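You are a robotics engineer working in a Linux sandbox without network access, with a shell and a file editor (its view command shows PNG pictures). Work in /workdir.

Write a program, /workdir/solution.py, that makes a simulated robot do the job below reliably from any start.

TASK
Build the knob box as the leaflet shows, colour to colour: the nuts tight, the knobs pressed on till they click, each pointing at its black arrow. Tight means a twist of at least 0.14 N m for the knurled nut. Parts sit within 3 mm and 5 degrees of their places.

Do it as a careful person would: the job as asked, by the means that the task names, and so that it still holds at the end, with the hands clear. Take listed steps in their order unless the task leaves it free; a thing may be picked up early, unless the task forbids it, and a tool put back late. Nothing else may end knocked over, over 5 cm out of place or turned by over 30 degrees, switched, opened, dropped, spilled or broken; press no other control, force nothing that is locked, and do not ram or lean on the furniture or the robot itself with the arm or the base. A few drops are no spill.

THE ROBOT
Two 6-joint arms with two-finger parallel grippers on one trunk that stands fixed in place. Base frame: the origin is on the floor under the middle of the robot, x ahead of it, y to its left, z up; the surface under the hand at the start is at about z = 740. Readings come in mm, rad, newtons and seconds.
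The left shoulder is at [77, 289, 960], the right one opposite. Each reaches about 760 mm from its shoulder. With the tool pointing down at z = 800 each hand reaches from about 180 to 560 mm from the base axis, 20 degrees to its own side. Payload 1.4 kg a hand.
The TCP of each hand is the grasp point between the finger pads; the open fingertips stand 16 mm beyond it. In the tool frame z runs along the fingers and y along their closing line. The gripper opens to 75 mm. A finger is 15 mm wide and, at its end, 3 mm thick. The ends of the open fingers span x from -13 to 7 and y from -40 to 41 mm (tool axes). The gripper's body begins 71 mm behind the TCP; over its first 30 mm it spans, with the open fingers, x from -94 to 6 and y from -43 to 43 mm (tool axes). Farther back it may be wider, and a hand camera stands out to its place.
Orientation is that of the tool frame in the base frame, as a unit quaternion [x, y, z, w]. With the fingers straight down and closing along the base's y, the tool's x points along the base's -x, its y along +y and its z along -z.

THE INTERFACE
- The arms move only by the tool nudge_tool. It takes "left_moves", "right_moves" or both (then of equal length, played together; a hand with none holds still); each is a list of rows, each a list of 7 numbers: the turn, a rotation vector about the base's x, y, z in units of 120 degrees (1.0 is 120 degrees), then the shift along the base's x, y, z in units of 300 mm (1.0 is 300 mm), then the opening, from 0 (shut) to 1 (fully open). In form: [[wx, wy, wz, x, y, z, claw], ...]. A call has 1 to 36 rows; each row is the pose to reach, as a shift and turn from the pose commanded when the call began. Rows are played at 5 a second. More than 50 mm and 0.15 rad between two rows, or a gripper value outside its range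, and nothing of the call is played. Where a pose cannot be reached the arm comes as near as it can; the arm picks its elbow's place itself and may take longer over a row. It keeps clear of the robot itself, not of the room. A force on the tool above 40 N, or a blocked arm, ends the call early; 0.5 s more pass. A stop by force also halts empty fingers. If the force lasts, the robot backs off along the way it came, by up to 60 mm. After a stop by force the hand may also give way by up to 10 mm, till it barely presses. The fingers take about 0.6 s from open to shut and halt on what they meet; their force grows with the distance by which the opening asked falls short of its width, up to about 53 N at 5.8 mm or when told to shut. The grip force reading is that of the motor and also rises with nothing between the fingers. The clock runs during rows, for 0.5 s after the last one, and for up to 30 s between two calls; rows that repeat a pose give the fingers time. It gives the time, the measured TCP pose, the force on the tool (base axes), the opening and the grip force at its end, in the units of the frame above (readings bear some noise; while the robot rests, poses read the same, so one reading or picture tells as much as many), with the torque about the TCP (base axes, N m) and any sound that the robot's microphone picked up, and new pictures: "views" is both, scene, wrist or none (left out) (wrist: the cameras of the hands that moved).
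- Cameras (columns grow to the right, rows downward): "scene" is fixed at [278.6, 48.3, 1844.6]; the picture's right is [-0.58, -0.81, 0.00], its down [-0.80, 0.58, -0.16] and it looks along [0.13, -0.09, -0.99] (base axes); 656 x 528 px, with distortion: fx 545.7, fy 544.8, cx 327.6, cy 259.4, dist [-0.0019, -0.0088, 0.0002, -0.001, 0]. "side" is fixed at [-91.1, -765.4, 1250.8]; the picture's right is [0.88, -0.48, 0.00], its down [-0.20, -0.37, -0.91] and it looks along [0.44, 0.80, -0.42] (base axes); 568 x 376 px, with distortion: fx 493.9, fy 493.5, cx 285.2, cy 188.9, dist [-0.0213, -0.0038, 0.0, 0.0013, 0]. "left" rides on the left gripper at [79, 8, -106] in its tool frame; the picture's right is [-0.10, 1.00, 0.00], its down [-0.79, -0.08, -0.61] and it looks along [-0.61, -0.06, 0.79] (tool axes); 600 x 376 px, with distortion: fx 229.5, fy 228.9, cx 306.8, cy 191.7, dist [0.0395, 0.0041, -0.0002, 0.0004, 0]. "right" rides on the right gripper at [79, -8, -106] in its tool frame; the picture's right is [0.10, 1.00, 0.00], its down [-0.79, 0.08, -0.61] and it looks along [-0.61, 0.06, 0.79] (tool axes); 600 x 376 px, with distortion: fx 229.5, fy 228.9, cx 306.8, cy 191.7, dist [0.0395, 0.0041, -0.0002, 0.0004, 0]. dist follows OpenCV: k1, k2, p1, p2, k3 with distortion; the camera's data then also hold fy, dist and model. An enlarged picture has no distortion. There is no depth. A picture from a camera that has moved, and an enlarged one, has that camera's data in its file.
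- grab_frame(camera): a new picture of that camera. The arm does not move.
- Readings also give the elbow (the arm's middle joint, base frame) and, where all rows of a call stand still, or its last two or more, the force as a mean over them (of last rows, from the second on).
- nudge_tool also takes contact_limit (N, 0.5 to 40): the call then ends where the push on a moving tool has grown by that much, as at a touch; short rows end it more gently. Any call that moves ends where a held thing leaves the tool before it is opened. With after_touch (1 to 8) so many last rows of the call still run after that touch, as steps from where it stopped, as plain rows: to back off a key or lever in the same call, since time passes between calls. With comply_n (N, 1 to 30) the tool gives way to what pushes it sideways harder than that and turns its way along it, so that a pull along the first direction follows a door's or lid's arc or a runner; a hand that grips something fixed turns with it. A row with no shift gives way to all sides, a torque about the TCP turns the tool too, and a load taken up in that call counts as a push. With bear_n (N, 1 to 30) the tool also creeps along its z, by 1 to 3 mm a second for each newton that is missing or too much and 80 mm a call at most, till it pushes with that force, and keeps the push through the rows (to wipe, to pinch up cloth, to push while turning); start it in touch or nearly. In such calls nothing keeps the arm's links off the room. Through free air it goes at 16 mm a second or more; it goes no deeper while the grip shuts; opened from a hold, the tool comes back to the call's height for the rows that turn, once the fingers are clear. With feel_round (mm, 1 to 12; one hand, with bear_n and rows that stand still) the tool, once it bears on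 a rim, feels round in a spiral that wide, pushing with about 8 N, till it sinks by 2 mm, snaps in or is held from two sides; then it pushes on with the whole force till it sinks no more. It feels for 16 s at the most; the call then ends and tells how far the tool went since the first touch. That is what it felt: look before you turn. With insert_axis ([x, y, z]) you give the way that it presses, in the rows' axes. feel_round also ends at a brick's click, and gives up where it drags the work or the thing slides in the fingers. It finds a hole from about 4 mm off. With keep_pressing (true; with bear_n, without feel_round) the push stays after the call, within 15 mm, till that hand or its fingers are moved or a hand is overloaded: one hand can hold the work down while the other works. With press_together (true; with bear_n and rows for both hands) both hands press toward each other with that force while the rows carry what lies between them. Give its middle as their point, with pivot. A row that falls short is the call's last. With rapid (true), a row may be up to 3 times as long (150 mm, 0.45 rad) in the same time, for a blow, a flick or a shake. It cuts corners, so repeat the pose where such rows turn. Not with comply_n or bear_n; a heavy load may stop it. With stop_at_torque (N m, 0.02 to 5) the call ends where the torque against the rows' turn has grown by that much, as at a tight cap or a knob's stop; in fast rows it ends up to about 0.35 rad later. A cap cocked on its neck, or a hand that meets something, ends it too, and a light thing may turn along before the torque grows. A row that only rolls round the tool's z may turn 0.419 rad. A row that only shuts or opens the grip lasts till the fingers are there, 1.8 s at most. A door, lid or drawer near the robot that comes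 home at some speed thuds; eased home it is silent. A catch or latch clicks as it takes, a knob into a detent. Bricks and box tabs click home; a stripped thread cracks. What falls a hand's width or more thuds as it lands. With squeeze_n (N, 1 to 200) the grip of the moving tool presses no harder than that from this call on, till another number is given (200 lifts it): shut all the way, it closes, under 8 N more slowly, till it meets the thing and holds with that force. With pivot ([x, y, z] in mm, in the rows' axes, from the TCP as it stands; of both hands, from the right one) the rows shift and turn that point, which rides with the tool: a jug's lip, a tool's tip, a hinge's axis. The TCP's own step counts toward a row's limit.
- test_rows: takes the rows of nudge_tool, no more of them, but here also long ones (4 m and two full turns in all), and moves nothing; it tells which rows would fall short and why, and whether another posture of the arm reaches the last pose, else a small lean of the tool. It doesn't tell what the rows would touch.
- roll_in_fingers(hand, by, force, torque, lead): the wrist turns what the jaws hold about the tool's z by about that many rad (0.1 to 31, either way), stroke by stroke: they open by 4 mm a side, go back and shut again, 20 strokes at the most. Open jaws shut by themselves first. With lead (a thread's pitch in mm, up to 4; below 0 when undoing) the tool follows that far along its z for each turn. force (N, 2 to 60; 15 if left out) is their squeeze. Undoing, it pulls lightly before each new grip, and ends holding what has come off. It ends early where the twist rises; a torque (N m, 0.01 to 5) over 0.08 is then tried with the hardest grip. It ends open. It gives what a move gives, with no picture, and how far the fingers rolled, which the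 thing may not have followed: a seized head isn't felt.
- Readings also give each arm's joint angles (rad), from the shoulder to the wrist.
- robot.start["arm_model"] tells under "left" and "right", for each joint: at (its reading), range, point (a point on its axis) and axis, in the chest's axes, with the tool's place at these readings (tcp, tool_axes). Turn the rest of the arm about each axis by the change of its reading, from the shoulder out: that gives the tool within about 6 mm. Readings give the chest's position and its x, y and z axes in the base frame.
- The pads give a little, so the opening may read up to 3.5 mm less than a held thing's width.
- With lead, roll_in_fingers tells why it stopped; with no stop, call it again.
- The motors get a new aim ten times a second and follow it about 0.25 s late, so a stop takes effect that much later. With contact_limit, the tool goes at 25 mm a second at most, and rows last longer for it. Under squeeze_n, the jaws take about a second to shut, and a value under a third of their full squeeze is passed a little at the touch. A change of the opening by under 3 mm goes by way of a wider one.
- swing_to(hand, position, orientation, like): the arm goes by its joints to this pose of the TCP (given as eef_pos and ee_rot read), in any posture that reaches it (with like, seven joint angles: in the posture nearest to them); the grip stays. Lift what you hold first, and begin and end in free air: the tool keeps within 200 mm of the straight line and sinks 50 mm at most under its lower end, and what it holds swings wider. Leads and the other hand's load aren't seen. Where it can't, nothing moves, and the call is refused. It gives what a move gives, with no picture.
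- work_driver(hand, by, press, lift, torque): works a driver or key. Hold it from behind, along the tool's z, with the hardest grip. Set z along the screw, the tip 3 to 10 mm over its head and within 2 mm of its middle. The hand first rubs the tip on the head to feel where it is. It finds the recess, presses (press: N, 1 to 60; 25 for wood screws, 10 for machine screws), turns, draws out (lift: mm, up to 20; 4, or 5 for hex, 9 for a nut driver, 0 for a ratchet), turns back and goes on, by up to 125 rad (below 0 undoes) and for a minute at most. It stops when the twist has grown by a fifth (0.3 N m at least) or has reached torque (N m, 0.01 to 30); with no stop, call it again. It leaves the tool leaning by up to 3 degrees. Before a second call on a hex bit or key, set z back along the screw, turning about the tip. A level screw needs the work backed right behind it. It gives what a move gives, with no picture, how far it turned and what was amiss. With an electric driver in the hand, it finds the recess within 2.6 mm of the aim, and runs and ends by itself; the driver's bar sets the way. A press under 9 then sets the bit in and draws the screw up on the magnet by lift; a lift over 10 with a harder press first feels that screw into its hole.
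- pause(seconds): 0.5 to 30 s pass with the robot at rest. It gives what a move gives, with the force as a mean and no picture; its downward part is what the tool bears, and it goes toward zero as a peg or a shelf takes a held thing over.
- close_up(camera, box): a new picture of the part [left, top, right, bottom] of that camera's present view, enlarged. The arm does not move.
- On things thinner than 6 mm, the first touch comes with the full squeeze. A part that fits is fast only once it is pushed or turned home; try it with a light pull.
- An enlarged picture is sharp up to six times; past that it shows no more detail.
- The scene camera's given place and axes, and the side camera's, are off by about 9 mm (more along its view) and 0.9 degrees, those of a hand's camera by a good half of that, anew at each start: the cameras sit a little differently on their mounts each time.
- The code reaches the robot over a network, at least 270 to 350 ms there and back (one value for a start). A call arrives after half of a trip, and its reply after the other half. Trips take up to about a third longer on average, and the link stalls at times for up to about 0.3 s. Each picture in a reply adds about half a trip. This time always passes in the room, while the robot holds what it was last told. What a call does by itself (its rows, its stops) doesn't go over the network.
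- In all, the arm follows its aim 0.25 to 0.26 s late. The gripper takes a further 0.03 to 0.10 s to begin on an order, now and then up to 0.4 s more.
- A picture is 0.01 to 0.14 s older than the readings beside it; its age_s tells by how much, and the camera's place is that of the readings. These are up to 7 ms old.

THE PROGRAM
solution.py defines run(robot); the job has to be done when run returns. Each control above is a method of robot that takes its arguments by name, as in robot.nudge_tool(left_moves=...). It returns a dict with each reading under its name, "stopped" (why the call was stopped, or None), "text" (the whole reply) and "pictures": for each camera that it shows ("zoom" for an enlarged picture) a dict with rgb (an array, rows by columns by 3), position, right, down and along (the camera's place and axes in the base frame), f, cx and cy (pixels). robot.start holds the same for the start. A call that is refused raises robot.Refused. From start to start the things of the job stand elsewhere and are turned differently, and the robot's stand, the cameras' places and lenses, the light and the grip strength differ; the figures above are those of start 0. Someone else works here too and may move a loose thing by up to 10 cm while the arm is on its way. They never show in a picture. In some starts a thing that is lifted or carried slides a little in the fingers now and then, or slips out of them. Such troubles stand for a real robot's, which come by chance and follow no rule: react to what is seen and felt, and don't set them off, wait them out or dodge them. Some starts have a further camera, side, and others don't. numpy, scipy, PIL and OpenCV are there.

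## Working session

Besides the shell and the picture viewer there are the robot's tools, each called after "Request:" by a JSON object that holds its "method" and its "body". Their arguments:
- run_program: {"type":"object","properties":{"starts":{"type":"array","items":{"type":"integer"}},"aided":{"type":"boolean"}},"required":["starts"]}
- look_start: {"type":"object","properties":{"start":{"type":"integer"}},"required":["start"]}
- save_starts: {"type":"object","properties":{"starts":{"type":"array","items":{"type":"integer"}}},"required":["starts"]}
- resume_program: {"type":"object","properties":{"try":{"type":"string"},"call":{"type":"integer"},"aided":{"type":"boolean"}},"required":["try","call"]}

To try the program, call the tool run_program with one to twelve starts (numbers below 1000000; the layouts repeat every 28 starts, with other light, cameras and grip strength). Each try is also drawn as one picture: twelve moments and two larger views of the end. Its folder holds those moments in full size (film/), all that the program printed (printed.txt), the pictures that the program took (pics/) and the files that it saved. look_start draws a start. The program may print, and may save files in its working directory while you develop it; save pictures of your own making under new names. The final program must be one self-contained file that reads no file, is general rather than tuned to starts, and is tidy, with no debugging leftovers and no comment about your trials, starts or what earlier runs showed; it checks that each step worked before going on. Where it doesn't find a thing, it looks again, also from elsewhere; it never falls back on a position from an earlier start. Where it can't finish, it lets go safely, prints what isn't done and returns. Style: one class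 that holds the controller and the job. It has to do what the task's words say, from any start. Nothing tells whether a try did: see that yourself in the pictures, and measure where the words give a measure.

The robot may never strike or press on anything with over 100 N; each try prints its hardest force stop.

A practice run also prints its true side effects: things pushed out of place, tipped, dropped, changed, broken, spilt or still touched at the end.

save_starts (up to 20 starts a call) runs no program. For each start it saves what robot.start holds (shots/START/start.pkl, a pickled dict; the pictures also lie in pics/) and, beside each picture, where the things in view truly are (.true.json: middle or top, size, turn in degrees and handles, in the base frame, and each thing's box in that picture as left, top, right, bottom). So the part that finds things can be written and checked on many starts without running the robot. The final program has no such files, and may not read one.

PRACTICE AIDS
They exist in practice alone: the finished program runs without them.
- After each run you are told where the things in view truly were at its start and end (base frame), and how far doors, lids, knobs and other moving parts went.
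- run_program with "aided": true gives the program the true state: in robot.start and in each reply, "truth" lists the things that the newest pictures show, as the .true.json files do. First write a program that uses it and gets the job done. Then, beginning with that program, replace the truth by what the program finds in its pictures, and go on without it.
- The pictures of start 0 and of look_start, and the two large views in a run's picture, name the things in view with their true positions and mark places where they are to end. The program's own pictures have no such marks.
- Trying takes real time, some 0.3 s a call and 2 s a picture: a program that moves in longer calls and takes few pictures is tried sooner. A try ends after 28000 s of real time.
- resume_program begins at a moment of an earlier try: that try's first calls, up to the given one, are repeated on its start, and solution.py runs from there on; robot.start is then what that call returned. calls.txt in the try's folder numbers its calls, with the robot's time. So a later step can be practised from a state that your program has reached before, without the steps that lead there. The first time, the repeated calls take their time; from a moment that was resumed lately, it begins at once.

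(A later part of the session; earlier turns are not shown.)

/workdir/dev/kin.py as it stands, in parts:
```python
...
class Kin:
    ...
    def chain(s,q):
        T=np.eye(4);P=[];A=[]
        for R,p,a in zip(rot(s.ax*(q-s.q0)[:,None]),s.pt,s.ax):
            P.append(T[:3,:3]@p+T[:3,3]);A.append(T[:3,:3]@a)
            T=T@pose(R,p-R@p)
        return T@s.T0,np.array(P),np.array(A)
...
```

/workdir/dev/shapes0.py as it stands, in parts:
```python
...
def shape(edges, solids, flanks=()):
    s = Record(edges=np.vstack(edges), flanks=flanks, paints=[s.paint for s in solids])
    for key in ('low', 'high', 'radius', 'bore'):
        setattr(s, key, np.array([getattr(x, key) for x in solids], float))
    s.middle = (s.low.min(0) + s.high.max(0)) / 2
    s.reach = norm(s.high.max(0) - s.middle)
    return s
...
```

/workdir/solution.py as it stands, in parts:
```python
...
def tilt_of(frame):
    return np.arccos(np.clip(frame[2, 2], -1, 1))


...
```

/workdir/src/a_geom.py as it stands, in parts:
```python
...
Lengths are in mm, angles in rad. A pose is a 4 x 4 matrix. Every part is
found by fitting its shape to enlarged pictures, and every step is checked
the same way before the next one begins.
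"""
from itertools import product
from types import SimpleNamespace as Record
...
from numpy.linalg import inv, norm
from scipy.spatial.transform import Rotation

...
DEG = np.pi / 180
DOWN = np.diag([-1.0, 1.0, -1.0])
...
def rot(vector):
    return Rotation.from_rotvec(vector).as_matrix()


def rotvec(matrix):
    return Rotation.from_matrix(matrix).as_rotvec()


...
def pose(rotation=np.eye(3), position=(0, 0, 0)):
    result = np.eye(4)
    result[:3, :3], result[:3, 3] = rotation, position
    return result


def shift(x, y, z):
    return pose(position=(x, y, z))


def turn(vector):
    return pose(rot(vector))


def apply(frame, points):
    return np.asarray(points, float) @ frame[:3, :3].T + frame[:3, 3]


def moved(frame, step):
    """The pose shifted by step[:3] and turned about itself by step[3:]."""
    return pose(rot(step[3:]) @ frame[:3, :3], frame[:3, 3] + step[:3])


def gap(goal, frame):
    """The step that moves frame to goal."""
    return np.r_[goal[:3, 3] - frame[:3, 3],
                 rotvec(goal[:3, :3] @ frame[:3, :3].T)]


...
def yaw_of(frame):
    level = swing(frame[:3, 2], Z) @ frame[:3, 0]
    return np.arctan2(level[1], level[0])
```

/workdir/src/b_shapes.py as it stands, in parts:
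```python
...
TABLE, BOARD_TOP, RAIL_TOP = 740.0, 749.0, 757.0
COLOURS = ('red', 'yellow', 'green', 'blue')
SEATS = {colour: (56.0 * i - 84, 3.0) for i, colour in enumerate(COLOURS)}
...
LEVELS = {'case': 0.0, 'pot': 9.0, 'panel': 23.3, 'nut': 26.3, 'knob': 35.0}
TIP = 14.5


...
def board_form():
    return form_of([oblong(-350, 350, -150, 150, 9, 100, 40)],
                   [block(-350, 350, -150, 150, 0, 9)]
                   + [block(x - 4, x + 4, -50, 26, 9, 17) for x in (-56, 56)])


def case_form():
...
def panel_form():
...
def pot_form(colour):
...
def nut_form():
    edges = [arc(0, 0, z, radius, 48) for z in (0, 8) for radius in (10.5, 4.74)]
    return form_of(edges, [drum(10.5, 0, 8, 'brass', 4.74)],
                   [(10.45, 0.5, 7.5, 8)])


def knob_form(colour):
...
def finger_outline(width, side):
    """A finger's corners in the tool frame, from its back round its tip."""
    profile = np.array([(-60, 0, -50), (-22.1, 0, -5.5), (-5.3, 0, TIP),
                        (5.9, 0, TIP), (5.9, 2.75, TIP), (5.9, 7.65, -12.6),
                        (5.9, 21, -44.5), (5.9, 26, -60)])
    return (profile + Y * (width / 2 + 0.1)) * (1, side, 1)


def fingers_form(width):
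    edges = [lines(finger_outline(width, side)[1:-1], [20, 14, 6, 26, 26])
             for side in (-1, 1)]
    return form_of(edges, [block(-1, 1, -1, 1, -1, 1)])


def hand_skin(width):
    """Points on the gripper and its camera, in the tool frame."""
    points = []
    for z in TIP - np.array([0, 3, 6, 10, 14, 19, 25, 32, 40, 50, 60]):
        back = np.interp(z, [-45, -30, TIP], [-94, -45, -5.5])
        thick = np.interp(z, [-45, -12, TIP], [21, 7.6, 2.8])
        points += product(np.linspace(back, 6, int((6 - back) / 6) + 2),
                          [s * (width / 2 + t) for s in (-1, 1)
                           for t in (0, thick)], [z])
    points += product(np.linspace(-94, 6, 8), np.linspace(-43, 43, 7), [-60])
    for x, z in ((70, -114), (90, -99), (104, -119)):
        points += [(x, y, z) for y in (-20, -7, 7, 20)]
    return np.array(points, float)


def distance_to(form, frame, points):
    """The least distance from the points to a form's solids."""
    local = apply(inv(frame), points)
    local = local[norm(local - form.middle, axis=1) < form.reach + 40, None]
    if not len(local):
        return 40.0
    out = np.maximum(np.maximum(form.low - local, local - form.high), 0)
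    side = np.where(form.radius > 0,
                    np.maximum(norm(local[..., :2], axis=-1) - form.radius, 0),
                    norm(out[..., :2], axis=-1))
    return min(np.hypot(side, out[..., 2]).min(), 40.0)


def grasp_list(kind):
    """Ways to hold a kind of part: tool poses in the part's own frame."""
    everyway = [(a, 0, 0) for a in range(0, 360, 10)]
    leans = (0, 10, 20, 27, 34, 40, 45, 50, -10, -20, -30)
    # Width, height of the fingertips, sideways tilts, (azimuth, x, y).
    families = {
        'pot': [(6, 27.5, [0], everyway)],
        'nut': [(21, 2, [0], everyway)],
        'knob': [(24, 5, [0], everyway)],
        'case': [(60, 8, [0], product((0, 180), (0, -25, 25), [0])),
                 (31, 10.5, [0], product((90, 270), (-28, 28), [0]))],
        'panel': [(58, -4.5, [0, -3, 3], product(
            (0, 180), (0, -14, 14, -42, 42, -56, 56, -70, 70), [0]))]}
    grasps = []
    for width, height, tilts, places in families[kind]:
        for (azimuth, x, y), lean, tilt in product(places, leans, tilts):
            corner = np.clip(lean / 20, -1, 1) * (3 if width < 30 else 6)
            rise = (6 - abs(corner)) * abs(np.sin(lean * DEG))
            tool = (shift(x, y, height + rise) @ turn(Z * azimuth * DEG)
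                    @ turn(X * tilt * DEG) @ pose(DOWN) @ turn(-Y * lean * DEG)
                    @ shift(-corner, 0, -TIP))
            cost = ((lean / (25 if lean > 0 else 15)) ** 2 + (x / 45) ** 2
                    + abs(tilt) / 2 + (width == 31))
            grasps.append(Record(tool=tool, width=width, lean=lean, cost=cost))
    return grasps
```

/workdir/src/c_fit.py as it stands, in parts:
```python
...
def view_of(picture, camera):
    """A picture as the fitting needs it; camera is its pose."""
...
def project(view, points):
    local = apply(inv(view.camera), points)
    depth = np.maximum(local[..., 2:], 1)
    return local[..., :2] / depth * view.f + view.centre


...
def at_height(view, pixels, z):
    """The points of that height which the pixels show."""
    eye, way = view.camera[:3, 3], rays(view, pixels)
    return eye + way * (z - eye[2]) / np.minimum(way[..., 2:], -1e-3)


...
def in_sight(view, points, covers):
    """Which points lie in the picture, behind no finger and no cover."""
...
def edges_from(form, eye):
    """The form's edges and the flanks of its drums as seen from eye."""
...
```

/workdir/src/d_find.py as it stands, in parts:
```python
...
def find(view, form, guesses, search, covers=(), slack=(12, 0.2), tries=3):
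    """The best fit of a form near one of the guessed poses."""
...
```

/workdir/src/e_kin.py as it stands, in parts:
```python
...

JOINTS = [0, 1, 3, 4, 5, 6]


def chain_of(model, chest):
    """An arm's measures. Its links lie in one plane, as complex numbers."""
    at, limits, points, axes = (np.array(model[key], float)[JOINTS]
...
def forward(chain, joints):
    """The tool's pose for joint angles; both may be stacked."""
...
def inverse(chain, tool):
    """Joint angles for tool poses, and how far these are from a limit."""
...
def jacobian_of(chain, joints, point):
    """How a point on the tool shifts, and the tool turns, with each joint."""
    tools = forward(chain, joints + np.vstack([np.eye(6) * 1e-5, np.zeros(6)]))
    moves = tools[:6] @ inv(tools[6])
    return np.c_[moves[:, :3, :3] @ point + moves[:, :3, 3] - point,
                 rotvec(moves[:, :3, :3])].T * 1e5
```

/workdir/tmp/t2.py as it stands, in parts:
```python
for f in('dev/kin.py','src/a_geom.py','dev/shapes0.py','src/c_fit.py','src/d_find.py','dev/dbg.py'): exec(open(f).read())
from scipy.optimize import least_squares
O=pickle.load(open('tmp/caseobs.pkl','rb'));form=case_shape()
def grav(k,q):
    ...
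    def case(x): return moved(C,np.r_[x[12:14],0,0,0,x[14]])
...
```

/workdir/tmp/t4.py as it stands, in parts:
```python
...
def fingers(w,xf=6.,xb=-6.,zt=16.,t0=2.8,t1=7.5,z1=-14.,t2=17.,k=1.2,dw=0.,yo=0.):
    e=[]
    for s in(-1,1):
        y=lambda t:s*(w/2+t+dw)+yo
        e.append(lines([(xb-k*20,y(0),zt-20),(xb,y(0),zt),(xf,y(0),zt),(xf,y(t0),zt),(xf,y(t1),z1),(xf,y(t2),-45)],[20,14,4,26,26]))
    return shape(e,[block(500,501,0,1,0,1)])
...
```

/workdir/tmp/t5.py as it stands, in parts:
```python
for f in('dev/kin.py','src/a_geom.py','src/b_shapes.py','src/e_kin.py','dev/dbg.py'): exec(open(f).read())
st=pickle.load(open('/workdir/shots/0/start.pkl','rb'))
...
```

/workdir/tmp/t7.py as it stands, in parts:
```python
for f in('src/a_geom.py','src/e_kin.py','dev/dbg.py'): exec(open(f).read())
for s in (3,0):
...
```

```bash
cd /workdir && python3 - <<'E'
s=open('src/a_geom.py').read()
s=s.replace("from scipy.spatial","from scipy.optimize import least_squares\nfrom scipy.spatial")
s+='''

def levelled(frame):
    return pose(rot(Z * yaw_of(frame)), frame[:3, 3])


def lifted(frame, height):
    return shift(0, 0, height) @ frame


def is_near(a, b, distance, angle):
    step = gap(a, b)
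    return norm(step[:3]) < distance and norm(step[3:]) < angle * DEG


def eased(length):
    """Shares of a way that is so many rows long, gentle at both ends."""
    rows = np.arange(1, int(length) + 4)
    pace = np.minimum(np.minimum(rows, rows[::-1]), 3)
    return np.cumsum(pace) / pace.sum()


def rows_for(step):
    return max(norm(step[:3]) / 42, norm(step[3:]) / 0.13)


def straight(start, goal):
    step = gap(goal, start)
    return [moved(start, step * share) for share in eased(rows_for(step))]
'''
open('src/a_geom.py','w').write(s)
s=open('src/b_shapes.py').read()
s=s.replace("""            grasps.append(Record(tool=tool, width=width, lean=lean, cost=cost))
""","""            flips = [np.eye(4), shift(0, 0, 18) @ turn(X * np.pi)]
            grasps += [Record(tool=flip @ tool, width=width, lean=lean,
                              opening=min(width + 16, OPEN), cost=cost)
                       for flip in flips[:1 + (kind == 'knob')]]
""").replace("TIP = 14.5\n","TIP, OPEN = 14.5, 75.0\n")
open('src/b_shapes.py','w').write(s)
s=open('src/e_kin.py').read()
s=s.replace('''JOINTS = [0, 1, 3, 4, 5, 6]
''','''JOINTS = [0, 1, 3, 4, 5, 6]
# Per joint: how far it trails its command, and the play behind its encoder.
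FRICTION = np.array([5, 12, 8, 7, 7, 6]) / 1000
PLAY = np.array([3, 0, 0, 0, 1.5, 1.5]) / 1000
''')
open('src/e_kin.py','w').write(s)
E
cat > src/f_motion.py <<'E'


# ------------------------------------------------------ controller and job

CRUISE = TABLE + 72


class KnobBoxBuilder:
    """Controls both arms and builds the box.

    A step that doesn't work raises RuntimeError with what was seen or felt.
    """

    def __init__(self, robot):
        self.robot = robot
        self.random = np.random.default_rng(0)
        self.scene = self.eye_of('scene')
        self.arms = [self.arm_of('left', 1), self.arm_of('right', -1)]
        self.board = self.part_of('board', board_form())
        self.case = self.part_of('case', case_form())
        self.panel = self.part_of('panel', panel_form())
        self.pots = [self.part_of('pot', pot_form(c), c) for c in COLOURS]
        self.nuts = [self.part_of('nut', nut_form(), c) for c in COLOURS]
        self.knobs = [self.part_of('knob', knob_form(c), c) for c in COLOURS]
        self.parts = [self.case, *self.pots, self.panel, *self.nuts,
                      *self.knobs]
        self.grasps = {kind: grasp_list(kind) for kind in LEVELS}
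        self.sightings, self.marks = [], []
        self.heard = ''
        self.note(robot.start)

    def eye_of(self, name, tool=np.eye(4)):
        picture = self.robot.start['pictures'][name]
        axes = np.array([picture[key] for key in ('right', 'down', 'along')])
        mount = inv(tool) @ pose(rot(rotvec(axes.T)), picture['position'])
        return Record(name=name, tool=tool, mount=mount, given=mount,
                      f=picture['f'], width=None,
                      centre=np.array([picture['cx'], picture['cy']]),
                      size=np.array(picture['rgb'].shape[1::-1]))

    def arm_of(self, name, side):
        start = self.robot.start
        arm = self.eye_of(name, self.reading(start, name))
        arm.nominal = chain_of(start['arm_model'][name],
                               np.array(start['chest position']))
        arm.chain = Record(**vars(arm.nominal))
        arm.aim = inverse(arm.nominal, arm.tool)[0]
        arm.rest = pose(DOWN, (210, 330 * side, TABLE + 220))
        arm.side, arm.opening, arm.load, arm.hold = side, OPEN, None, None
        return arm

    @staticmethod
    def part_of(kind, form, colour=''):
        return Record(kind=kind, colour=colour, form=form, pose=None,
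                      built=False, name=f'{colour} {kind}'.strip())

    @staticmethod
    def reading(reply, name):
        return pose(Rotation.from_quat(reply[f'{name}_ee_rot']).as_matrix(),
                    reply[f'{name}_eef_pos'])

    def other(self, arm):
        return self.arms[arm.side > 0]

    # ------------------------------------------------------------- motion

    def note(self, reply):
        """Takes over the readings of a reply."""
        for arm in self.arms:
            arm.read = inverse(arm.nominal, self.reading(reply, arm.name))[0]
            arm.joints = arm.read - PLAY * np.tanh((arm.aim - arm.read) / 0.004)
            arm.tool = forward(arm.chain, arm.joints)
            arm.width = reply[f'{arm.name}_width']
            arm.force = np.array(reply.get(f'{arm.name}_mean force',
                                           reply[f'{arm.name}_ft_force']))
            arm.torque = np.array(reply[f'{arm.name}_ft_torque'])
        self.heard += reply['text']

    def swing(self, arm, joints):
        """Commands a posture outright, so that the command is known."""
        goal = forward(arm.nominal, joints)
        arm.aim = joints
        try:
            self.note(self.robot.swing_to(
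                hand=arm.name, position=goal[:3, 3].tolist(),
                orientation=Rotation.from_matrix(
                    goal[:3, :3]).as_quat().tolist()))
        except self.robot.Refused:
            arm.aim = arm.read

    def send(self, arm, aims, **options):
        """Commands one posture after the other."""
        rows = [arm.aim]
        for aim in aims:
            step = gap(*forward(arm.nominal, [aim, rows[-1]]))
            count = int(rows_for(step) / 1.1) + 1
            rows.extend(np.linspace(rows[-1], aim, count + 1)[1:])
        for first in range(0, len(rows) - 1, 36):
            batch = rows[first:first + 37]
            origin, *tools = forward(arm.nominal, batch)
            steps = np.array([gap(tool, origin) for tool in tools])
            moves = np.c_[steps[:, 3:] / (120 * DEG), steps[:, :3] / 300,
                          np.full(len(steps), arm.opening / OPEN)]
            reply = self.robot.nudge_tool(
                **{f'{arm.name}_moves': moves.tolist()}, **options)
            arm.aim = batch[-1]
            self.note(reply)
            if reply['stopped']:
                self.swing(arm, arm.read)
                raise RuntimeError(reply['stopped'])

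    def follow(self, arm, path):
        """Moves the tool along poses, leading each joint by its friction."""
        postures, margins = inverse(arm.chain, np.array(path))
        if margins.min() < -0.03:
            raise RuntimeError(f'the way is out of the {arm.name} reach')
        lead, aims = arm.aim - arm.joints, []
        for last, joints in zip([arm.joints, *postures], postures):
            share = 1 - np.exp(-((joints - last) / 0.001) ** 2)
            lead += share * (np.sign(joints - last) * (FRICTION + PLAY) - lead)
            aims.append(joints + lead)
        self.send(arm, aims)

    def nudge(self, arm, *steps):
        """Moves the command by small steps, each counted from where it is."""
        aim = forward(arm.chain, arm.aim)
        path = np.array([moved(aim, np.r_[step, 0, 0, 0][:6]) for step in steps])
        self.send(arm, inverse(arm.chain, path)[0])

    def grip(self, arm, opening, squeeze=30):
        arm.opening = opening
        self.send(arm, [arm.aim], squeeze_n=squeeze)

    def raised(self, arm, tool):
        """The tool's pose, lifted till hand and load clear all parts."""
        skin = hand_skin(OPEN)
        if arm.load:
            skin = np.vstack([skin, apply(arm.hold, arm.load.form.skin)])
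        return lifted(tool, max(CRUISE - apply(tool, skin)[:, 2].min(), 0))

    def travel(self, arm, goal, opening=None):
        """Takes the tool over the top of everything to the goal."""
        if goal is not arm.rest:
            self.park(self.other(arm))
        start, end = self.raised(arm, arm.tool), self.raised(arm, goal)
        path = []
        if not is_near(start, arm.tool, 6, 1):
            path = straight(arm.tool, start)
            if opening not in (None, arm.opening):
                self.follow(arm, path)
                path = []
        a, b = inverse(arm.chain, np.array([start, end]))[0]
        marks = forward(arm.chain, np.linspace(a, b, 7))
        length = 6 * max(map(rows_for, map(gap, marks[1:], marks)))
        path += [self.raised(arm, forward(arm.chain, a + share * (b - a)))
                 for share in eased(length)]
        if not is_near(end, goal, 0.1, 1):
            path += straight(end, goal)
        arm.opening = opening or arm.opening
        self.follow(arm, path)
        if np.abs(arm.aim - arm.read).max() > 0.045:
            self.swing(arm, arm.aim)

    def park(self, *arms):
        for arm in arms:
            if not is_near(arm.tool, arm.rest, 40, 12):
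                self.travel(arm, arm.rest)

    def lower(self, arm, goal, beyond=0.0, strain=5.0):
        """Steps down to the goal, steering sideways by the readings.

        It goes on by up to `beyond` mm, and ends once the tool is held up
        by `strain` mm. Gives the tool's height over the goal.
        """
        level = arm.tool[2, 3]
        while arm.tool[2, 3] - level < strain:
            miss = gap(goal, arm.tool)
            left = beyond - miss[2]
            if left < 0.7:
                break
            step = miss * (0.8, 0.8, 0, 0.4, 0.4, 0.6)
            step[2] = -np.clip(left, 1.5, 3)
            level += step[2]
            self.nudge(arm, np.clip(step, -3, 3))
        return arm.tool[2, 3] - goal[2, 3]

    def relax(self, arm):
        """Takes the push off the tool."""
        self.send(arm, np.linspace(arm.aim, arm.read, 3)[1:])
E
cat > src/g_see.py <<'E'

    # ------------------------------------------------------------- seeing

    def shoot(self, eye, points, margin):
        """An enlarged view of the points and of so many mm round them."""
        wide = Record(camera=eye.tool @ eye.mount, f=eye.f, centre=eye.centre)
        pad = margin * (wide.camera[:3, 0] + wide.camera[:3, 1])
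        low = np.clip(project(wide, points - pad).min(axis=0), 0, eye.size)
        high = np.clip(project(wide, points + pad).max(axis=0), 0, eye.size)
        half = np.clip(((high - low) / eye.size).max(), 1 / 6, 1) * eye.size / 2
        middle = np.clip((low + high) / 2, half, eye.size - half)
        box = np.round(np.r_[middle - half, middle + half]).astype(int)
        reply = self.robot.close_up(camera=eye.name, box=box.tolist())
        view = view_of(reply['pictures']['zoom'], wide.camera)
        if eye is not self.scene:
            view.hidden = np.zeros(view.size[::-1], np.uint8)
            for side in (-1, 1):
                corners = apply(eye.tool, finger_outline(eye.width, side))
                hull = cv2.convexHull(project(view, corners).astype(np.int32))
                cv2.fillConvexPoly(view.hidden, hull, 255)
                cv2.polylines(view.hidden, [hull], True, 255, 9)
        return view

    def covers(self, part):
        """The other parts that may hide some of this one."""
        return [(p.form, p.pose) for p in self.parts
                if p is not part and p.pose is not None
                and norm(p.pose[:3, 3] - part.pose[:3, 3])
                < p.form.reach + part.form.reach + 40]

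    def scattered(self, part, distance, angle, count):
        """The part's pose, and random poses round it."""
        steps = self.random.normal(size=(count, 6))
        steps *= np.repeat([distance, angle * DEG], 3)
        return [part.pose] + [moved(part.pose, step) for step in steps]

    # -------------------------------------------------------- calibration

    def add_sighting(self, eye, mark, found):
        """Keeps a fit for the calibration; mark None means the fingers."""
        spread = inv(found.weight) + np.diag([0.02] * 3 + [1e-6] * 3)
        joints = None
        if eye is not self.scene:
            joints = eye.joints
            if mark is not None:
                sway = jacobian_of(eye.chain, joints, found.pose[:3, 3])
                spread += 0.002 ** 2 * sway @ sway.T
        self.sightings.append(Record(
            eye=eye, joints=joints, mark=mark,
            seen=inv(eye.tool @ eye.mount) @ found.pose,
            weight=inv(np.linalg.cholesky(spread))))

    def adjust(self):
        """Finds the joints' offsets and the cameras' places that explain
        all sightings. The marks are level things of known height."""
        eyes = [*self.arms, self.scene]
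        spreads = np.array(
            [[2.3 * DEG] * 6] * 2 + [[3.5] * 3 + [0.35 * DEG] * 3] * 2
            + [[10] * 3 + [0.7 * DEG] * 3]
            + [[50, 50, 0.3, 0.002, 0.002, 0.2]] * len(self.marks))

        def misses(values):
            steps = values.reshape(-1, 6) * spreads
            for arm, step in zip(self.arms, steps):
                arm.chain.at = arm.nominal.at - step
                arm.tool = forward(arm.chain, arm.joints)
            for eye, step in zip(eyes, steps[2:]):
                eye.mount = moved(eye.given, step)
            for mark, step in zip(self.marks, steps[5:]):
                mark.pose = moved(mark.given, step)
            result = [values]
            for s in self.sightings:
                tool = (s.eye.tool if s.joints is None
                        else forward(s.eye.chain, s.joints))
                miss = s.weight @ gap(tool @ s.eye.mount @ s.seen,
                                      s.mark.pose if s.mark else tool)
                s.miss = norm(miss)
                result.append(miss / (1 + (s.miss / 5) ** 2) ** 0.25)
            return np.concatenate(result)

        misses(least_squares(misses, np.zeros(spreads.size), method='lm',
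                             ftol=1e-3).x)

    def vantages(self, arm, point, distances):
        """Postures, in free air, in which the hand's camera sees a point."""
        count = 1500
        lean, side, roll, distance = self.random.uniform(
            (-15 * DEG, -30 * DEG, -100 * DEG, distances[0]),
            (55 * DEG, 30 * DEG, 100 * DEG, distances[1]), (count, 4)).T
        way = point - arm.chain.foot
        tools = np.tile(np.eye(4), (count, 1, 1))
        tools[:, :3, :3] = (
            rot(Z * np.arctan2(way[1], way[0])) @ DOWN @ rot(np.outer(-lean, Y))
            @ rot(np.outer(side, X)) @ rot(np.outer(roll, Z)))
        sight = tools[:, :3, :3] @ rot(-Y * 15 * DEG) @ Z
        tools[:, :3, 3] = (point - distance[:, None] * sight
                           - tools[:, :3, :3] @ arm.mount[:3, 3])
        postures, margins = inverse(arm.chain, tools)
        return postures[(margins > 0.2) & (sight[:, 2] < -0.6)
                        & self.has_room(arm, tools, CRUISE + 20)]

    def has_room(self, arm, tools, lowest):
        """Whether the hand stays over a height and within the work area."""
        corners = hand_corners(40)
        x, y, z = np.moveaxis(tools[..., :3, :3] @ corners.T
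                              + tools[..., :3, 3:], -2, 0)
        middle = self.board.pose[:3, 3]
        return ((z.min(axis=-1) > lowest)
                & ((x > 140) & (x < middle[0] + 190) & (y * arm.side > -260)
                   & (np.abs(y - middle[1]) < 530)).all(axis=-1))

    def sight_fingers(self, arm):
        form = fingers_form(arm.width)
        view = self.shoot(arm, apply(arm.tool, form.edges[:, :3]), 4)
        view.hidden = None
        guesses = [pose(position=depth * view.camera[:3, 2]) @ arm.tool
                   for depth in (0, -5, 5, -10, 10)]
        found = find(view, form, guesses, 12, slack=(5, 0.004))
        if found.score > 0.7:
            self.add_sighting(arm, None, found)
        return found.score > 0.7

    def calibrate(self, part, count):
        """Shows a level part to each hand's camera in several postures."""
        mark = Record(given=part.pose, pose=part.pose)
        self.marks.append(mark)
        for arm in self.arms:
            postures = self.vantages(arm, part.pose[:3, 3], (240, 330))
            for _ in range(count):
                own = [s for s in self.sightings if s.eye is arm]
                used = [s.joints for s in own if s.mark is mark]
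                apart = norm(postures[:, None] - (used or [postures.mean(0)]),
                             axis=2).min(axis=1)
                choice = apart.argmax() if used else apart.argmin()
                self.travel(arm, forward(arm.chain, postures[choice]), 40)
                postures = postures[norm(postures - postures[choice],
                                         axis=1) > 0.2]
                if sum(s.mark is None for s in own) < 2:
                    self.sight_fingers(arm)
                doubt = 1 / (1 + 0.4 * sum(s.mark is not None for s in own))
                view = self.shoot(arm, apply(part.pose, part.form.skin),
                                  45 * doubt)
                found = find(view, part.form, self.scattered(
                    part, 12 * doubt, 3 * doubt, int(60 * doubt)), 60 * doubt,
                    self.covers(part), (25, 0.12))
                if is_good(found):
                    self.add_sighting(arm, mark, found)
                    self.adjust()
                    part.pose = mark.pose
E
python3 - <<'E'
s=open('/workdir/src/b_shapes.py').read()
s=s.replace('''def distance_to(''','''@cache
def hand_corners(width):
    skin = hand_skin(width)
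    return skin[ConvexHull(skin).vertices]


def distance_to(''').replace('def hand_skin','@cache\ndef hand_skin')
open('/workdir/src/b_shapes.py','w').write(s)
s=open('/workdir/src/a_geom.py').read()
s=s.replace("from itertools","from functools import cache\nfrom itertools").replace("from scipy.spatial.transform","from scipy.spatial import ConvexHull\nfrom scipy.spatial.transform")
open('/workdir/src/a_geom.py','w').write(s)
s=open('/workdir/src/d_find.py').read()
s+='''

def is_good(found):
    return found.score > 0.5 and found.score + found.match > 1.15
'''
open('/workdir/src/d_find.py','w').write(s)
E
python3 --version
```

```text
Python 3.13.15
```

```bash
cd /workdir && cat > src/h_plan.py <<'E'

    # ----------------------------------------------------------- planning

    def seat_of(self, part):
        """Where a part belongs, as the case stands now."""
        x, y = SEATS.get(part.colour, (0, 0))
        return self.case.pose @ shift(x, y, LEVELS[part.kind])

    def floor(self, points, border=0):
        """The height of the table or the board under each point."""
        local = np.abs(apply(inv(self.board.pose), points)[..., :2])
        inside = (local < self.board.form.high[0, :2] + border).all(axis=-1)
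        return np.where(inside, BOARD_TOP, TABLE)

    def hover_of(self, part, frame):
        """How far a part in that pose is over the floor."""
        skin = apply(frame, part.form.skin)
        return (skin[:, 2] - self.floor(skin)).min()

    def room_round(self, points, ignored=()):
        """The least distance from the points to any part."""
        return min(distance_to(p.form, p.pose, points) for p in self.parts
                   if p.pose is not None and not any(p is q for q in ignored))

    def reach_costs(self, part, frames):
        """What it costs to hold a part so: by its pose, arm and grasp."""
        grasps = self.grasps[part.kind]
        tools = np.array(frames)[:, None] @ np.array([g.tool for g in grasps])
        lean = np.arccos(np.clip(-tools[..., 2, 2], -1, 1))
        base = np.array([g.cost for g in grasps]) + (lean / 0.6) ** 2
        lowest = (tools[..., 2, :3] @ hand_corners(grasps[0].opening).T
                  + tools[..., 2, 3:]).min(axis=-1)
        feet = [[apply(f, part.form.skin)[:, 2].min()] for f in frames]
        base[lowest - feet < -10 * (part.kind == 'panel')] += 40
        costs = []
        for arm in self.arms:
            joints, margin = inverse(arm.chain, tools)
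            margin = np.minimum(margin, inverse(arm.chain, lifted(tools, 70))[1])
            cost = (base + 0.2 / np.clip(margin, 0.01, 0.5)
                    + (joints[..., 5] / 2) ** 2 + (joints[..., 0] / 2) ** 2)
            costs.append(np.where(
                (margin > 0.06) & self.has_room(arm, tools, 0), cost, np.inf))
        return np.stack(costs, axis=1)

    def crowd_costs(self, part, frame, costs):
        """Those costs, with what the hand would come near at that pose."""
        hover = np.clip(self.hover_of(part, frame), -6, 3)
        near = [(p.form, p.pose) for p in self.parts
                if p is not part and p.pose is not None
                and norm(p.pose[:3, 3] - frame[:3, 3]) < p.form.reach + 200]
        for index in np.flatnonzero(np.isfinite(costs).any(axis=0)):
            grasp = self.grasps[part.kind][index]
            skin = apply(frame @ grasp.tool, hand_skin(grasp.opening))
            room = 0
            if ((skin[:, 2] - self.floor(skin)).min() > hover
                    and distance_to(part.form, frame, skin) > 0.8):
                room = min([40] + [distance_to(*n, skin) for n in near])
            costs[:, index] += 40 / room ** 2 if room > 1 else np.inf
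        return costs

    def free_places(self, part, attitude, wish, count):
        """Level, free places for a part, the nearest to a wish first."""
        grid = np.array(list(product(range(-100, 101, 20), range(-160, 161, 20))))
        places = []
        for offset in sorted(grid, key=norm):
            frame = pose(attitude, (*(wish + offset), 0))
            frame = lifted(frame, -self.hover_of(part, frame))
            skin = apply(frame, part.form.skin)
            if (self.floor(skin, 20).max() == self.floor(skin, -20).min()
                    and skin[:, 0].min() > 190
                    and self.room_round(skin, [part]) > 35):
                places.append(frame)
                if len(places) == count:
                    break
        return places

    def stages_for(self, part):
        """Poses in which a part can be put down to be gripped anew."""
        attitudes = [np.eye(3)]
        if tilt_of(part.pose) > 135 * DEG:
            attitudes += [rot(X * np.pi / 2) @ rot(Z * spin * np.pi / 2)
                          for spin in range(4)]
        if tilt_of(part.pose) > 70 * DEG:
            attitudes.append(part.pose[:3, :3])
        spins = [turn(Z * yaw * DEG) for yaw in range(0, 360, 30)]
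        if part is self.case:
            return [place for spin in spins for place in self.free_places(
                part, spin[:3, :3], np.array([300, 0]), 1)]
        if part is self.panel:
            return []
        stages = [place @ spin @ pose(attitude) for y in (-220, 220)
                  for place in self.free_places(part, np.eye(3),
                                                np.array([330, y]), 1)
                  for spin in spins for attitude in attitudes]
        return [lifted(s, -self.hover_of(part, s)) for s in stages]

    def plan(self, part, goals, favourite=None):
        """The first move on the cheapest way of a part to one of the goals.

        The way may lead over stages, where the part is gripped anew.
        """
        frames = [*goals, *self.stages_for(part)]
        costs = self.reach_costs(part, frames)
        grasps = self.grasps[part.kind]
        low, high = LEANS[part.kind]
        barred = [not (low <= g.lean <= high and g.tool[2, 2] < 0)
                  for g in grasps]
        for goal, cost in zip(goals, costs):
            cost[:, barred] = np.inf
            self.crowd_costs(part, goal, cost)
        costs = costs.reshape(len(frames), -1)
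        rest = np.where(np.arange(len(frames)) < len(goals), 0, np.inf)
        for _ in range(4):
            onward = (costs + rest[:, None]).min(axis=0)
            rest = np.minimum(rest, (costs + onward).min(axis=1) + 4)
        total = onward + self.crowd_costs(
            part, part.pose, self.reach_costs(part, [part.pose])[0]).ravel()
        if favourite:
            total[favourite.index] -= 1.5
        index = total.argmin()
        if np.isinf(total[index]):
            raise RuntimeError(f'no hand can get at the {part.name}')
        stop = (costs[:, index] + rest).argmin()
        return Record(index=index, arm=self.arms[index // len(grasps)],
                      grasp=grasps[index % len(grasps)], goal=frames[stop],
                      final=stop < len(goals))
E
python3 - <<'E'
s=open('/workdir/src/b_shapes.py').read()
s=s.replace("TIP, OPEN =","""# How far the hand may lean (degrees) when it puts each kind in its place.
LEANS = {'case': (-30, 50), 'pot': (-10, 34), 'panel': (-30, 50),
         'nut': (0, 0), 'knob': (0, 10)}
TIP, OPEN =""")
open('/workdir/src/b_shapes.py','w').write(s)
E
cat > src/i_job.py <<'E'

    # ----------------------------------------------------------- handling

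    def look(self, eye, part, search=12):
        """Finds a part that rests near where it is thought to be."""
        view = self.shoot(eye, apply(part.pose, part.form.skin), search + 4)
        covers = self.covers(part)
        found = find(view, part.form, self.scattered(part, 2, 1, 4), search,
                     covers)
        if not is_good(found):
            return False
        part.pose = found.pose
        return True

    def look_at_box(self, eye, part):
        """Finds the box anew, as seen round the place of a part."""
        top = self.panel if self.panel.built else self.case
        seat = self.seat_of(part)
        view = self.shoot(eye, apply(seat, part.form.skin),
                          15 if part is self.panel else 50)
        found = find(view, top.form, self.scattered(top, 2, 0.7, 4), 15,
                     self.covers(top))
        if not is_good(found):
            raise RuntimeError('the box is not where it was')
        self.move_box(found.pose @ inv(top.pose))
        return view

    def move_box(self, change):
        for part in self.parts:
            if part.built:
                part.pose = change @ part.pose

    def check_hold(self, arm, eye):
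        """Finds how the part in a hand sits between the fingers."""
        part = arm.load
        part.pose = arm.tool @ arm.hold
        if not self.look(eye, part, 8):
            raise RuntimeError(f'the {part.name} is not seen in the fingers')
        arm.hold = inv(arm.tool) @ part.pose

    def pick(self, part, goals):
        """Picks a part up so that it can get to one of the goals."""
        move = None
        for _ in range(5):
            looked, move = move, self.plan(part, goals, move)
            arm, tool = move.arm, part.pose @ move.grasp.tool
            if looked and is_near(arm.tool, lifted(tool, 45), 12, 12):
                break
            self.travel(arm, lifted(tool, 45), max(move.grasp.opening, 45))
            if not self.look(arm, part):
                raise RuntimeError(f'the {part.name} is not where it was')
        arm.opening = move.grasp.opening
        self.follow(arm, straight(arm.tool, lifted(tool, 35))
                    + straight(lifted(tool, 35), lifted(tool, 6)))
        self.lower(arm, tool, strain=3)
        self.grip(arm, 0)
        if abs(arm.width - move.grasp.width + 1) > 3.5:
            raise RuntimeError(f'the fingers shut to {arm.width} mm '
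                               f'on the {part.name}')
        arm.load, arm.hold = part, inv(arm.tool) @ part.pose
        return move

    def let_go(self, arm):
        """Opens the fingers a little and takes them away upward."""
        self.relax(arm)
        if arm.load:
            arm.load.pose = arm.tool @ arm.hold
        self.grip(arm, min(arm.width + 18, OPEN))
        arm.load = None
        self.follow(arm, straight(arm.tool, lifted(arm.tool, 40)))

    def put_down(self, arm, frame):
        part = arm.load
        self.travel(arm, lifted(frame, 25) @ inv(arm.hold))
        self.check_hold(arm, arm)
        goal = frame @ inv(arm.hold)
        self.follow(arm, straight(arm.tool, lifted(goal, 3)))
        self.lower(arm, goal, beyond=15, strain=3.5)
        self.let_go(arm)
        part.pose = frame

    def offer(self, arm, drop):
        """Brings the load over its place, so many mm up. Gives the pose in
        which the tool will have it in place."""
        part = arm.load

        def goal():
            seat = self.seat_of(part)
            if part.kind == 'nut':
                seat = seat @ turn(Z * spin)
            return seat @ inv(arm.hold)

        spin = yaw_of(inv(self.seat_of(part)) @ arm.goal)
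        eye = arm
        self.travel(arm, lifted(goal(), drop + 22))
        self.check_hold(arm, eye)
        self.look_at_box(eye, part)
        self.follow(arm, straight(arm.tool, lifted(goal(), drop + 10)))
        return goal()
E
cat > dev/harness.py <<'E'


# ------------------------------------------------------------ dev harness
import pickle, time, os, sys, traceback
np.set_printoptions(precision=1, suppress=True, linewidth=200)
cv2.setNumThreads(1)
LOG = open('log.txt', 'w')
DEV = Record(calls=0, t=0, truth={}, depth=0, n=0, t0=time.time(), texts=set(), last=None)
def log(*a): print(f'[{DEV.calls} {DEV.t:.0f}]' + ' ' * DEV.depth, *a, file=LOG, flush=True)
def P6(T): return f'{T[:3,3]} yaw{yaw_of(T)/DEG:.1f} tilt{tilt_of(T)/DEG:.1f}'
def G6(a, b): return gap(a, b) / [1, 1, 1, DEG, DEG, DEG]
class Spy:
    def __init__(s, robot):
        s._r = robot; s.start = robot.start; s.Refused = robot.Refused
        s.take(robot.start)
    def take(s, r):
        DEV.t = r.get('t', DEV.t)
        if r.get('truth'): DEV.truth = r['truth']
        DEV.last = r
    def __getattr__(s, name):
        def call(**k):
            try: r = getattr(s._r, name)(**k)
            except s.Refused as e:
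                log('REFUSED', name, e); DEV.calls += 1; raise
            DEV.calls += 1; s.take(r)
            if name not in ('close_up', 'grab_frame'):
                notes = [l for l in r['text'].split('\n') if not l.startswith(('left_', 'right_', 't:', 'chest', 'left joints', 'right joints', 'truth'))]
                if notes: log('NOTE', name, str(notes)[:500])
            return r
        return call
def overlay(view, form, T, covers, name):
    im = view.rgb.copy()
    e = edges_from(form, apply(inv(T), view.camera[:3, 3])); Pts = apply(T, e[:, :3])
    for u in project(view, Pts[in_sight(view, Pts, [(form, T), *covers])]):
        cv2.circle(im, (int(u[0] * 8), int(u[1] * 8)), 6, (255, 0, 255), -1, cv2.LINE_AA, 3)
    os.makedirs('ov', exist_ok=True); cv2.imwrite(f'ov/{name}.jpg', im[..., ::-1])
_find = find
def find(view, form, guesses, search, covers=(), *a, **k):
    t = time.process_time(); r = _find(view, form, guesses, search, covers, *a, **k); DEV.n += 1
    name = f'{DEV.calls:04d}_{DEV.n:03d}'
    b = DEV.b; who = {id(p.form): p.name for p in [b.board, *b.parts]}
    log(f'find {name} {who.get(id(form))} s{r.score:.2f} m{r.match:.2f} n{r.count} d', G6(r.pose, guesses[0]), P6(r.pose), f'{time.process_time()-t:.1f}s')
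    overlay(view, form, r.pose, covers, name)
    pickle.dump(dict(png=cv2.imencode('.png', view.rgb)[1], camera=view.camera, f=view.f, centre=view.centre, hidden=None if view.hidden is None else cv2.imencode('.png', view.hidden)[1],
        who=who.get(id(form)), guesses=guesses, search=search, covers=[(who.get(id(f)), T) for f, T in covers], a=a, k=k, pose=r.pose, score=r.score, match=r.match, truth=DEV.truth), open(f'ov/{name}.pkl', 'wb'))
    return r
def trace(name, after=None, quiet=False):
    f = getattr(KnobBoxBuilder, name)
    def g(self, *a, **k):
        args = ' '.join(x.name if hasattr(x, 'name') else f'{x:.4g}' if isinstance(x, (int, float)) else '' for x in a)
        if not quiet: log(name, args)
        DEV.depth += 1
        try: r = f(self, *a, **k)
        except RuntimeError as e:
            if not getattr(e, 'told', 0): log('ERR', name, e); e.told = 1
            raise
        finally: DEV.depth -= 1
        if after: after(self, r, *a, **k)
        return r
    setattr(KnobBoxBuilder, name, g)
def save_state(b, tag):
    d = {k: v for k, v in vars(b).items() if k not in ('robot', 'grasps')}
    pickle.dump((d, DEV.calls), open(f'state_{DEV.calls}.pkl', 'wb')); log('STATE', tag, f'real {time.time()-DEV.t0:.0f}s cpu {time.process_time():.0f}s')
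def load_state(robot, path):
    b = DEV.b = KnobBoxBuilder.__new__(KnobBoxBuilder); d, DEV.calls = pickle.load(open(path, 'rb'))
    vars(b).update(d); b.robot = Spy(robot); b.grasps = {kind: grasp_list(kind) for kind in LEVELS}
    for p in b.parts:
        f = globals()[p.kind + '_form']; p.form = f(p.colour) if p.kind in ('pot', 'knob') else f()
    log('resumed at t', robot.start.get('t'))
    return b
trace('adjust', lambda b, r: log('adjust', np.array([s.miss for s in b.sightings]), *[(a.nominal.at - a.chain.at) / DEG for a in b.arms]), True)
trace('plan', lambda b, r, part, *a: log('plan', part.name, r.arm.name, 'lean', r.grasp.lean, 'idx', r.index, 'final', r.final, P6(r.goal)), True)
trace('travel', lambda b, r, arm, goal, *a: log('travel', arm.name, goal[:3, 3], 'miss', G6(goal, arm.tool)), True)
trace('grip', lambda b, r, arm, *a, **k: log('grip', arm.name, a, arm.width, 'F', arm.force), True)
_lower = KnobBoxBuilder.lower
def lower(self, arm, goal, *a, **k):
    DEV.goal = goal; DEV.steps = []
    try: return _lower(self, arm, goal, *a, **k)
    finally:
        log('lower', ' '.join(DEV.steps), 'rot', G6(goal, arm.tool)[3:]); DEV.goal = None
KnobBoxBuilder.lower = lower; DEV.goal = None
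trace('nudge', lambda b, r, arm, *a: DEV.steps.append('(%.1f %.1f z%.1f F%.0f)' % (*G6(arm.tool, DEV.goal)[:3], arm.force[2])) if DEV.goal is not None else 0, True)
for _n in ('pick', 'put_down', 'offer', 'calibrate'): trace(_n)
def kind_of(t):
    n = t['name']
    return 'board' if 'board' in n else 'case' if 'case' in n else 'panel' if 'panel' in n else 'pot' if 'potent' in n else 'nut' if 'nut' in n else 'knob' if n.endswith('knob') else None
def truth_poses(t):
    mid = {'board': [0, 0, 8.5], 'case': [0, 0, 11.5], 'panel': [0, 0, 1.5], 'pot': [0, -4.5, 20], 'nut': [0, 0, 4], 'knob': [0, 0, 9]}[kind_of(t)]
    out = []
    for a in (np.arange(0, 360, 15) * DEG if t['tilt'] else [0]):
        z = np.array([np.sin(t['tilt'] * DEG) * np.cos(a), np.sin(t['tilt'] * DEG) * np.sin(a), np.cos(t['tilt'] * DEG)])
        for R in ([swing(Z, z) @ rot(Z * t['yaw'] * DEG)] if t['tilt'] < 60 else [swing(Z, z) @ rot(Z * b) for b in np.arange(12) * 30 * DEG]):
            out.append(pose(R, np.array(t['centre']) - R @ mid))
    return out
def tell_truth(*kinds):
    for t in DEV.truth:
        if kind_of(t) in kinds and (kind_of(t) in ('case', 'panel') or norm(np.array(t['centre']) - DEV.b.case.pose[:3, 3]) < 110): log('TRUE', {k: v for k, v in t.items() if k not in ('box', 'size')})
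E
cat > dev/x1.py <<'E'

def true_survey(b):
    for arm in b.arms: b.swing(arm, inverse(arm.chain, arm.rest)[0])
    view = b.shoot(b.scene, np.array([(x, y, TABLE) for x in (150, 800) for y in (-600, 600)]), 0)
    tr = DEV.truth; nuts = iter(b.nuts); G = {}
    for t in sorted(tr, key=lambda t: -t['centre'][1]):
        k = kind_of(t)
        if not k: continue
        p = next(nuts) if k == 'nut' else [p for p in [b.board, *b.parts] if p.kind == k and t['name'].startswith(p.colour)][0]
        G[p.name] = truth_poses(t); p.pose = G[p.name][0]
    b.board.pose[2, 3] = TABLE; b.panel.pose[2, 3] = RAIL_TOP
    mark = Record(given=b.board.pose, pose=b.board.pose); b.marks.append(mark)
    b.add_sighting(b.scene, mark, find(view, b.board.form, b.scattered(b.board, 10, .7, 20), 50, slack=(30, .03))); b.adjust()
    return G, mark
def calibrate(b, part, n, z):
    b.park(*b.arms)
    view = b.shoot(b.scene, apply(part.pose, part.form.skin), 25)
    found = find(view, part.form, b.scattered(part, 5, .7, 10), 30)
    part.pose = levelled(found.pose); part.pose[:3, 3] = at_height(view, project(view, found.pose[:3, 3]), z)
    b.add_sighting(b.scene, None, found); s = b.sightings.pop()
    b.calibrate(part, n); s.mark = b.marks[-1]; b.sightings.append(s); b.adjust(); part.pose = s.mark.pose
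def bring(b, part, goals):
    while True:
        move = b.pick(part, goals); move.arm.goal = move.goal
        if move.final: return move.arm
        b.put_down(move.arm, move.goal)
def run(robot):
    b = DEV.b = KnobBoxBuilder(Spy(robot))
    try:
        G, mark = true_survey(b)
        calibrate(b, b.panel, 4, RAIL_TOP); calibrate(b, b.case, 4, TABLE); b.board.pose = mark.pose; b.case.built = True
        log('board', P6(b.board.pose), 'case', P6(b.case.pose), 'panel', P6(b.panel.pose), [G6(e.mount, e.given) for e in [*b.arms, b.scene]])
        b.park(*b.arms)
        for p in b.parts:
            if len(G[p.name]) > 1:
                view = b.shoot(b.scene, p.pose[None, :3, 3], 30); r = find(view, p.form, G[p.name], 15, slack=(3, .2)); p.pose = r.pose
        b.grip(b.arms[0], 45); save_state(b, 'calibrated')
        for p in b.pots:
            arm = bring(b, p, [b.seat_of(p)])
            goal = b.offer(arm, 8)
            b.lower(arm, goal, beyond=8, strain=7); b.let_go(arm)
            b.look_at_box(arm, p); b.look(arm, p); log('SEAT', G6(p.pose, b.seat_of(p))); p.built = True
            tell_truth('case'); b.grip(arm, 45); save_state(b, p.name)
    except Exception: log(traceback.format_exc())
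E
cat > build.sh <<'E'
#!/bin/sh
cat src/*.py "$@" > solution.py && python3 -c "import ast;ast.parse(open('solution.py').read())" && wc -l solution.py
E
chmod +x build.sh; ./build.sh dev/harness.py dev/x1.py; python3 -m pyflakes solution.py 2>&1 | head
```

```text
1425 solution.py
python3.13: No module named pyflakes
```

Request:
{"method": "run_program", "body": {"starts": [3], "aided": true}}

```text
start 3: the program ran to its end; ended at 4 s after 3 calls; force stops 0; side effects: none; picture: runs/010_start3/film.png
truly, at the start (base frame, mm): knob box case middle [342.0, -25.0, 752.0], turned -90.0 degrees; red potentiometer middle [642.0, 73.0, 769.0], turned -60.0 degrees; yellow potentiometer middle [593.0, 223.0, 769.0], turned -163.0 degrees; green potentiometer middle [391.0, 209.0, 765.0], turned 110.0 degrees; blue potentiometer middle [602.0, 280.0, 769.0], turned 44.0 degrees; front panel middle [543.0, -35.0, 758.0], turned -90.0 degrees; knurled nut middle [450.0, 208.0, 753.0], turned 33.0 degrees; red knob middle [524.0, -288.0, 758.0], turned -121.0 degrees; knurled nut middle [526.0, 294.0, 753.0], turned 37.0 degrees; yellow knob middle [313.0, -181.0, 749.0], turned -134.0 degrees; knurled nut middle [466.0, -325.0, 753.0], turned 87.0 degrees; green knob middle [394.0, -214.0, 753.0], turned 95.0 degrees; knurled nut middle [519.0, -352.0, 753.0], turned 59.0 degrees; blue knob middle [503.0, -197.0, 758.0], turned -110.0 degrees; knob project board middle [555.0, -35.0, 748.0], turned -90.0 degrees
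truly, at the end (base frame, mm): knob box case middle [342.0, -25.0, 752.0], turned -90.0 degrees; red potentiometer middle [642.0, 73.0, 769.0], turned -60.0 degrees; yellow potentiometer middle [593.0, 223.0, 769.0], turned -163.0 degrees; green potentiometer middle [391.0, 209.0, 765.0], turned 110.0 degrees; blue potentiometer middle [602.0, 280.0, 769.0], turned 44.0 degrees; front panel middle [543.0, -35.0, 758.0], turned -90.0 degrees; knurled nut middle [450.0, 208.0, 753.0], turned 33.0 degrees; red knob middle [524.0, -288.0, 758.0], turned -121.0 degrees; knurled nut middle [526.0, 294.0, 753.0], turned 37.0 degrees; yellow knob middle [313.0, -181.0, 749.0], turned -134.0 degrees; knurled nut middle [466.0, -325.0, 753.0], turned 87.0 degrees; green knob middle [394.0, -214.0, 753.0], turned 95.0 degrees; knurled nut middle [519.0, -352.0, 753.0], turned 59.0 degrees; blue knob middle [503.0, -197.0, 758.0], turned -110.0 degrees; blue wiping cloth middle [525.0, -538.0, 754.0], its own corners [[651.0, -649.0, 741.0], [653.0, -458.0, 741.0], [401.0, -447.0, 741.0], [395.0, -606.0, 741.0]], 45% lying open
```

```bash
cd /workdir && cat > lg <<'E'
#!/bin/sh
# lg RUN [cols]
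cat runs/$1*/log.txt | sed 's/  */ /g; s/\[ /[/g; s/ \]/]/g' | cut -c1-${2:-260}
E
chmod +x lg; ./lg 010
```

```text
[3 3] Traceback (most recent call last):
 File "solution.py", line 1411, in run
 G, mark = true_survey(b)
 ~~~~~~~~~~~^^^
 File "solution.py", line 1392, in true_survey
 b.board.pose[2, 3] = TABLE; b.panel.pose[2, 3] = RAIL_TOP
 ~~~~~~~~~~~~^^^^^^
TypeError: 'NoneType' object does not support item assignment
```

```bash
cd /workdir && ls runs/010_start3/pics; sed -i "s/    tr = DEV.truth; nuts/    tr = DEV.truth + [t for t in b.robot.start['truth'] if 'board' in t['name']]; nuts/" dev/x1.py; ./build.sh dev/harness.py dev/x1.py
```

```text
000_left.json
000_left.png
000_right.json
000_right.png
000_scene.json
000_scene.png
000_side.json
000_side.png
003_zoom.json
003_zoom.png
1425 solution.py
```

View /workdir/runs/010_start3/pics/003_zoom.png

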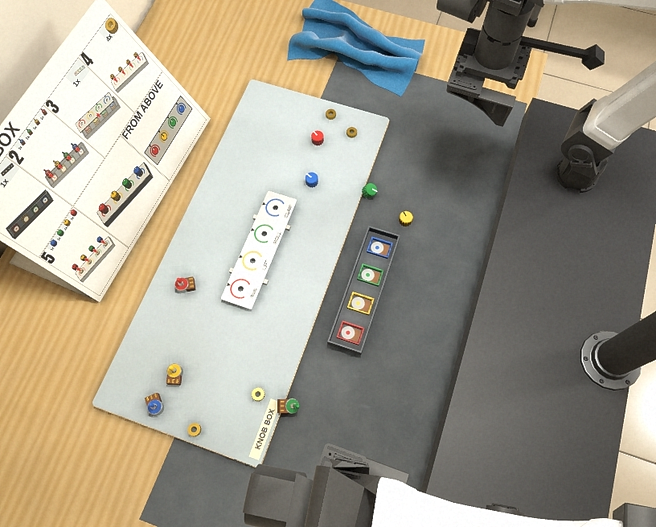

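Request:
{"method": "run_program", "body": {"starts": [3], "aided": true}}

```text
start 3: the program ran to its end; ended at 196 s after 77 calls; force stops 0; side effects: none; picture: runs/011_start3/film.png
truly, at the start (base frame, mm): knob box case middle [342.0, -25.0, 752.0], turned -90.0 degrees; red potentiometer middle [642.0, 73.0, 769.0], turned -60.0 degrees; yellow potentiometer middle [593.0, 223.0, 769.0], turned -163.0 degrees; green potentiometer middle [391.0, 209.0, 765.0], turned 110.0 degrees; blue potentiometer middle [602.0, 280.0, 769.0], turned 44.0 degrees; front panel middle [543.0, -35.0, 758.0], turned -90.0 degrees; knurled nut middle [450.0, 208.0, 753.0], turned 33.0 degrees; red knob middle [524.0, -288.0, 758.0], turned -121.0 degrees; knurled nut middle [526.0, 294.0, 753.0], turned 37.0 degrees; yellow knob middle [313.0, -181.0, 749.0], turned -134.0 degrees; knurled nut middle [466.0, -325.0, 753.0], turned 87.0 degrees; green knob middle [394.0, -214.0, 753.0], turned 95.0 degrees; knurled nut middle [519.0, -352.0, 753.0], turned 59.0 degrees; blue knob middle [503.0, -197.0, 758.0], turned -110.0 degrees; knob project board middle [555.0, -35.0, 748.0], turned -90.0 degrees
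truly, at the end (base frame, mm): knob box case middle [342.0, -25.0, 752.0], turned -90.0 degrees; red potentiometer middle [341.0, 59.0, 768.0], turned -91.0 degrees; yellow potentiometer middle [593.0, 223.0, 769.0], turned -163.0 degrees; green potentiometer middle [391.0, 209.0, 765.0], turned 110.0 degrees; blue potentiometer middle [602.0, 280.0, 769.0], turned 44.0 degrees; front panel middle [543.0, -35.0, 758.0], turned -90.0 degrees; knurled nut middle [450.0, 208.0, 753.0], turned 33.0 degrees; red knob middle [524.0, -288.0, 758.0], turned -121.0 degrees; knurled nut middle [526.0, 294.0, 753.0], turned 37.0 degrees; yellow knob middle [313.0, -181.0, 749.0], turned -134.0 degrees; knurled nut middle [466.0, -325.0, 753.0], turned 87.0 degrees; green knob middle [394.0, -214.0, 753.0], turned 95.0 degrees; knurled nut middle [519.0, -352.0, 753.0], turned 59.0 degrees; blue knob middle [503.0, -197.0, 758.0], turned -110.0 degrees; knob project board middle [555.0, -35.0, 748.0], turned -90.0 degrees; leaflet middle [856.0, -67.0, 873.0], turned -94.0 degrees
```

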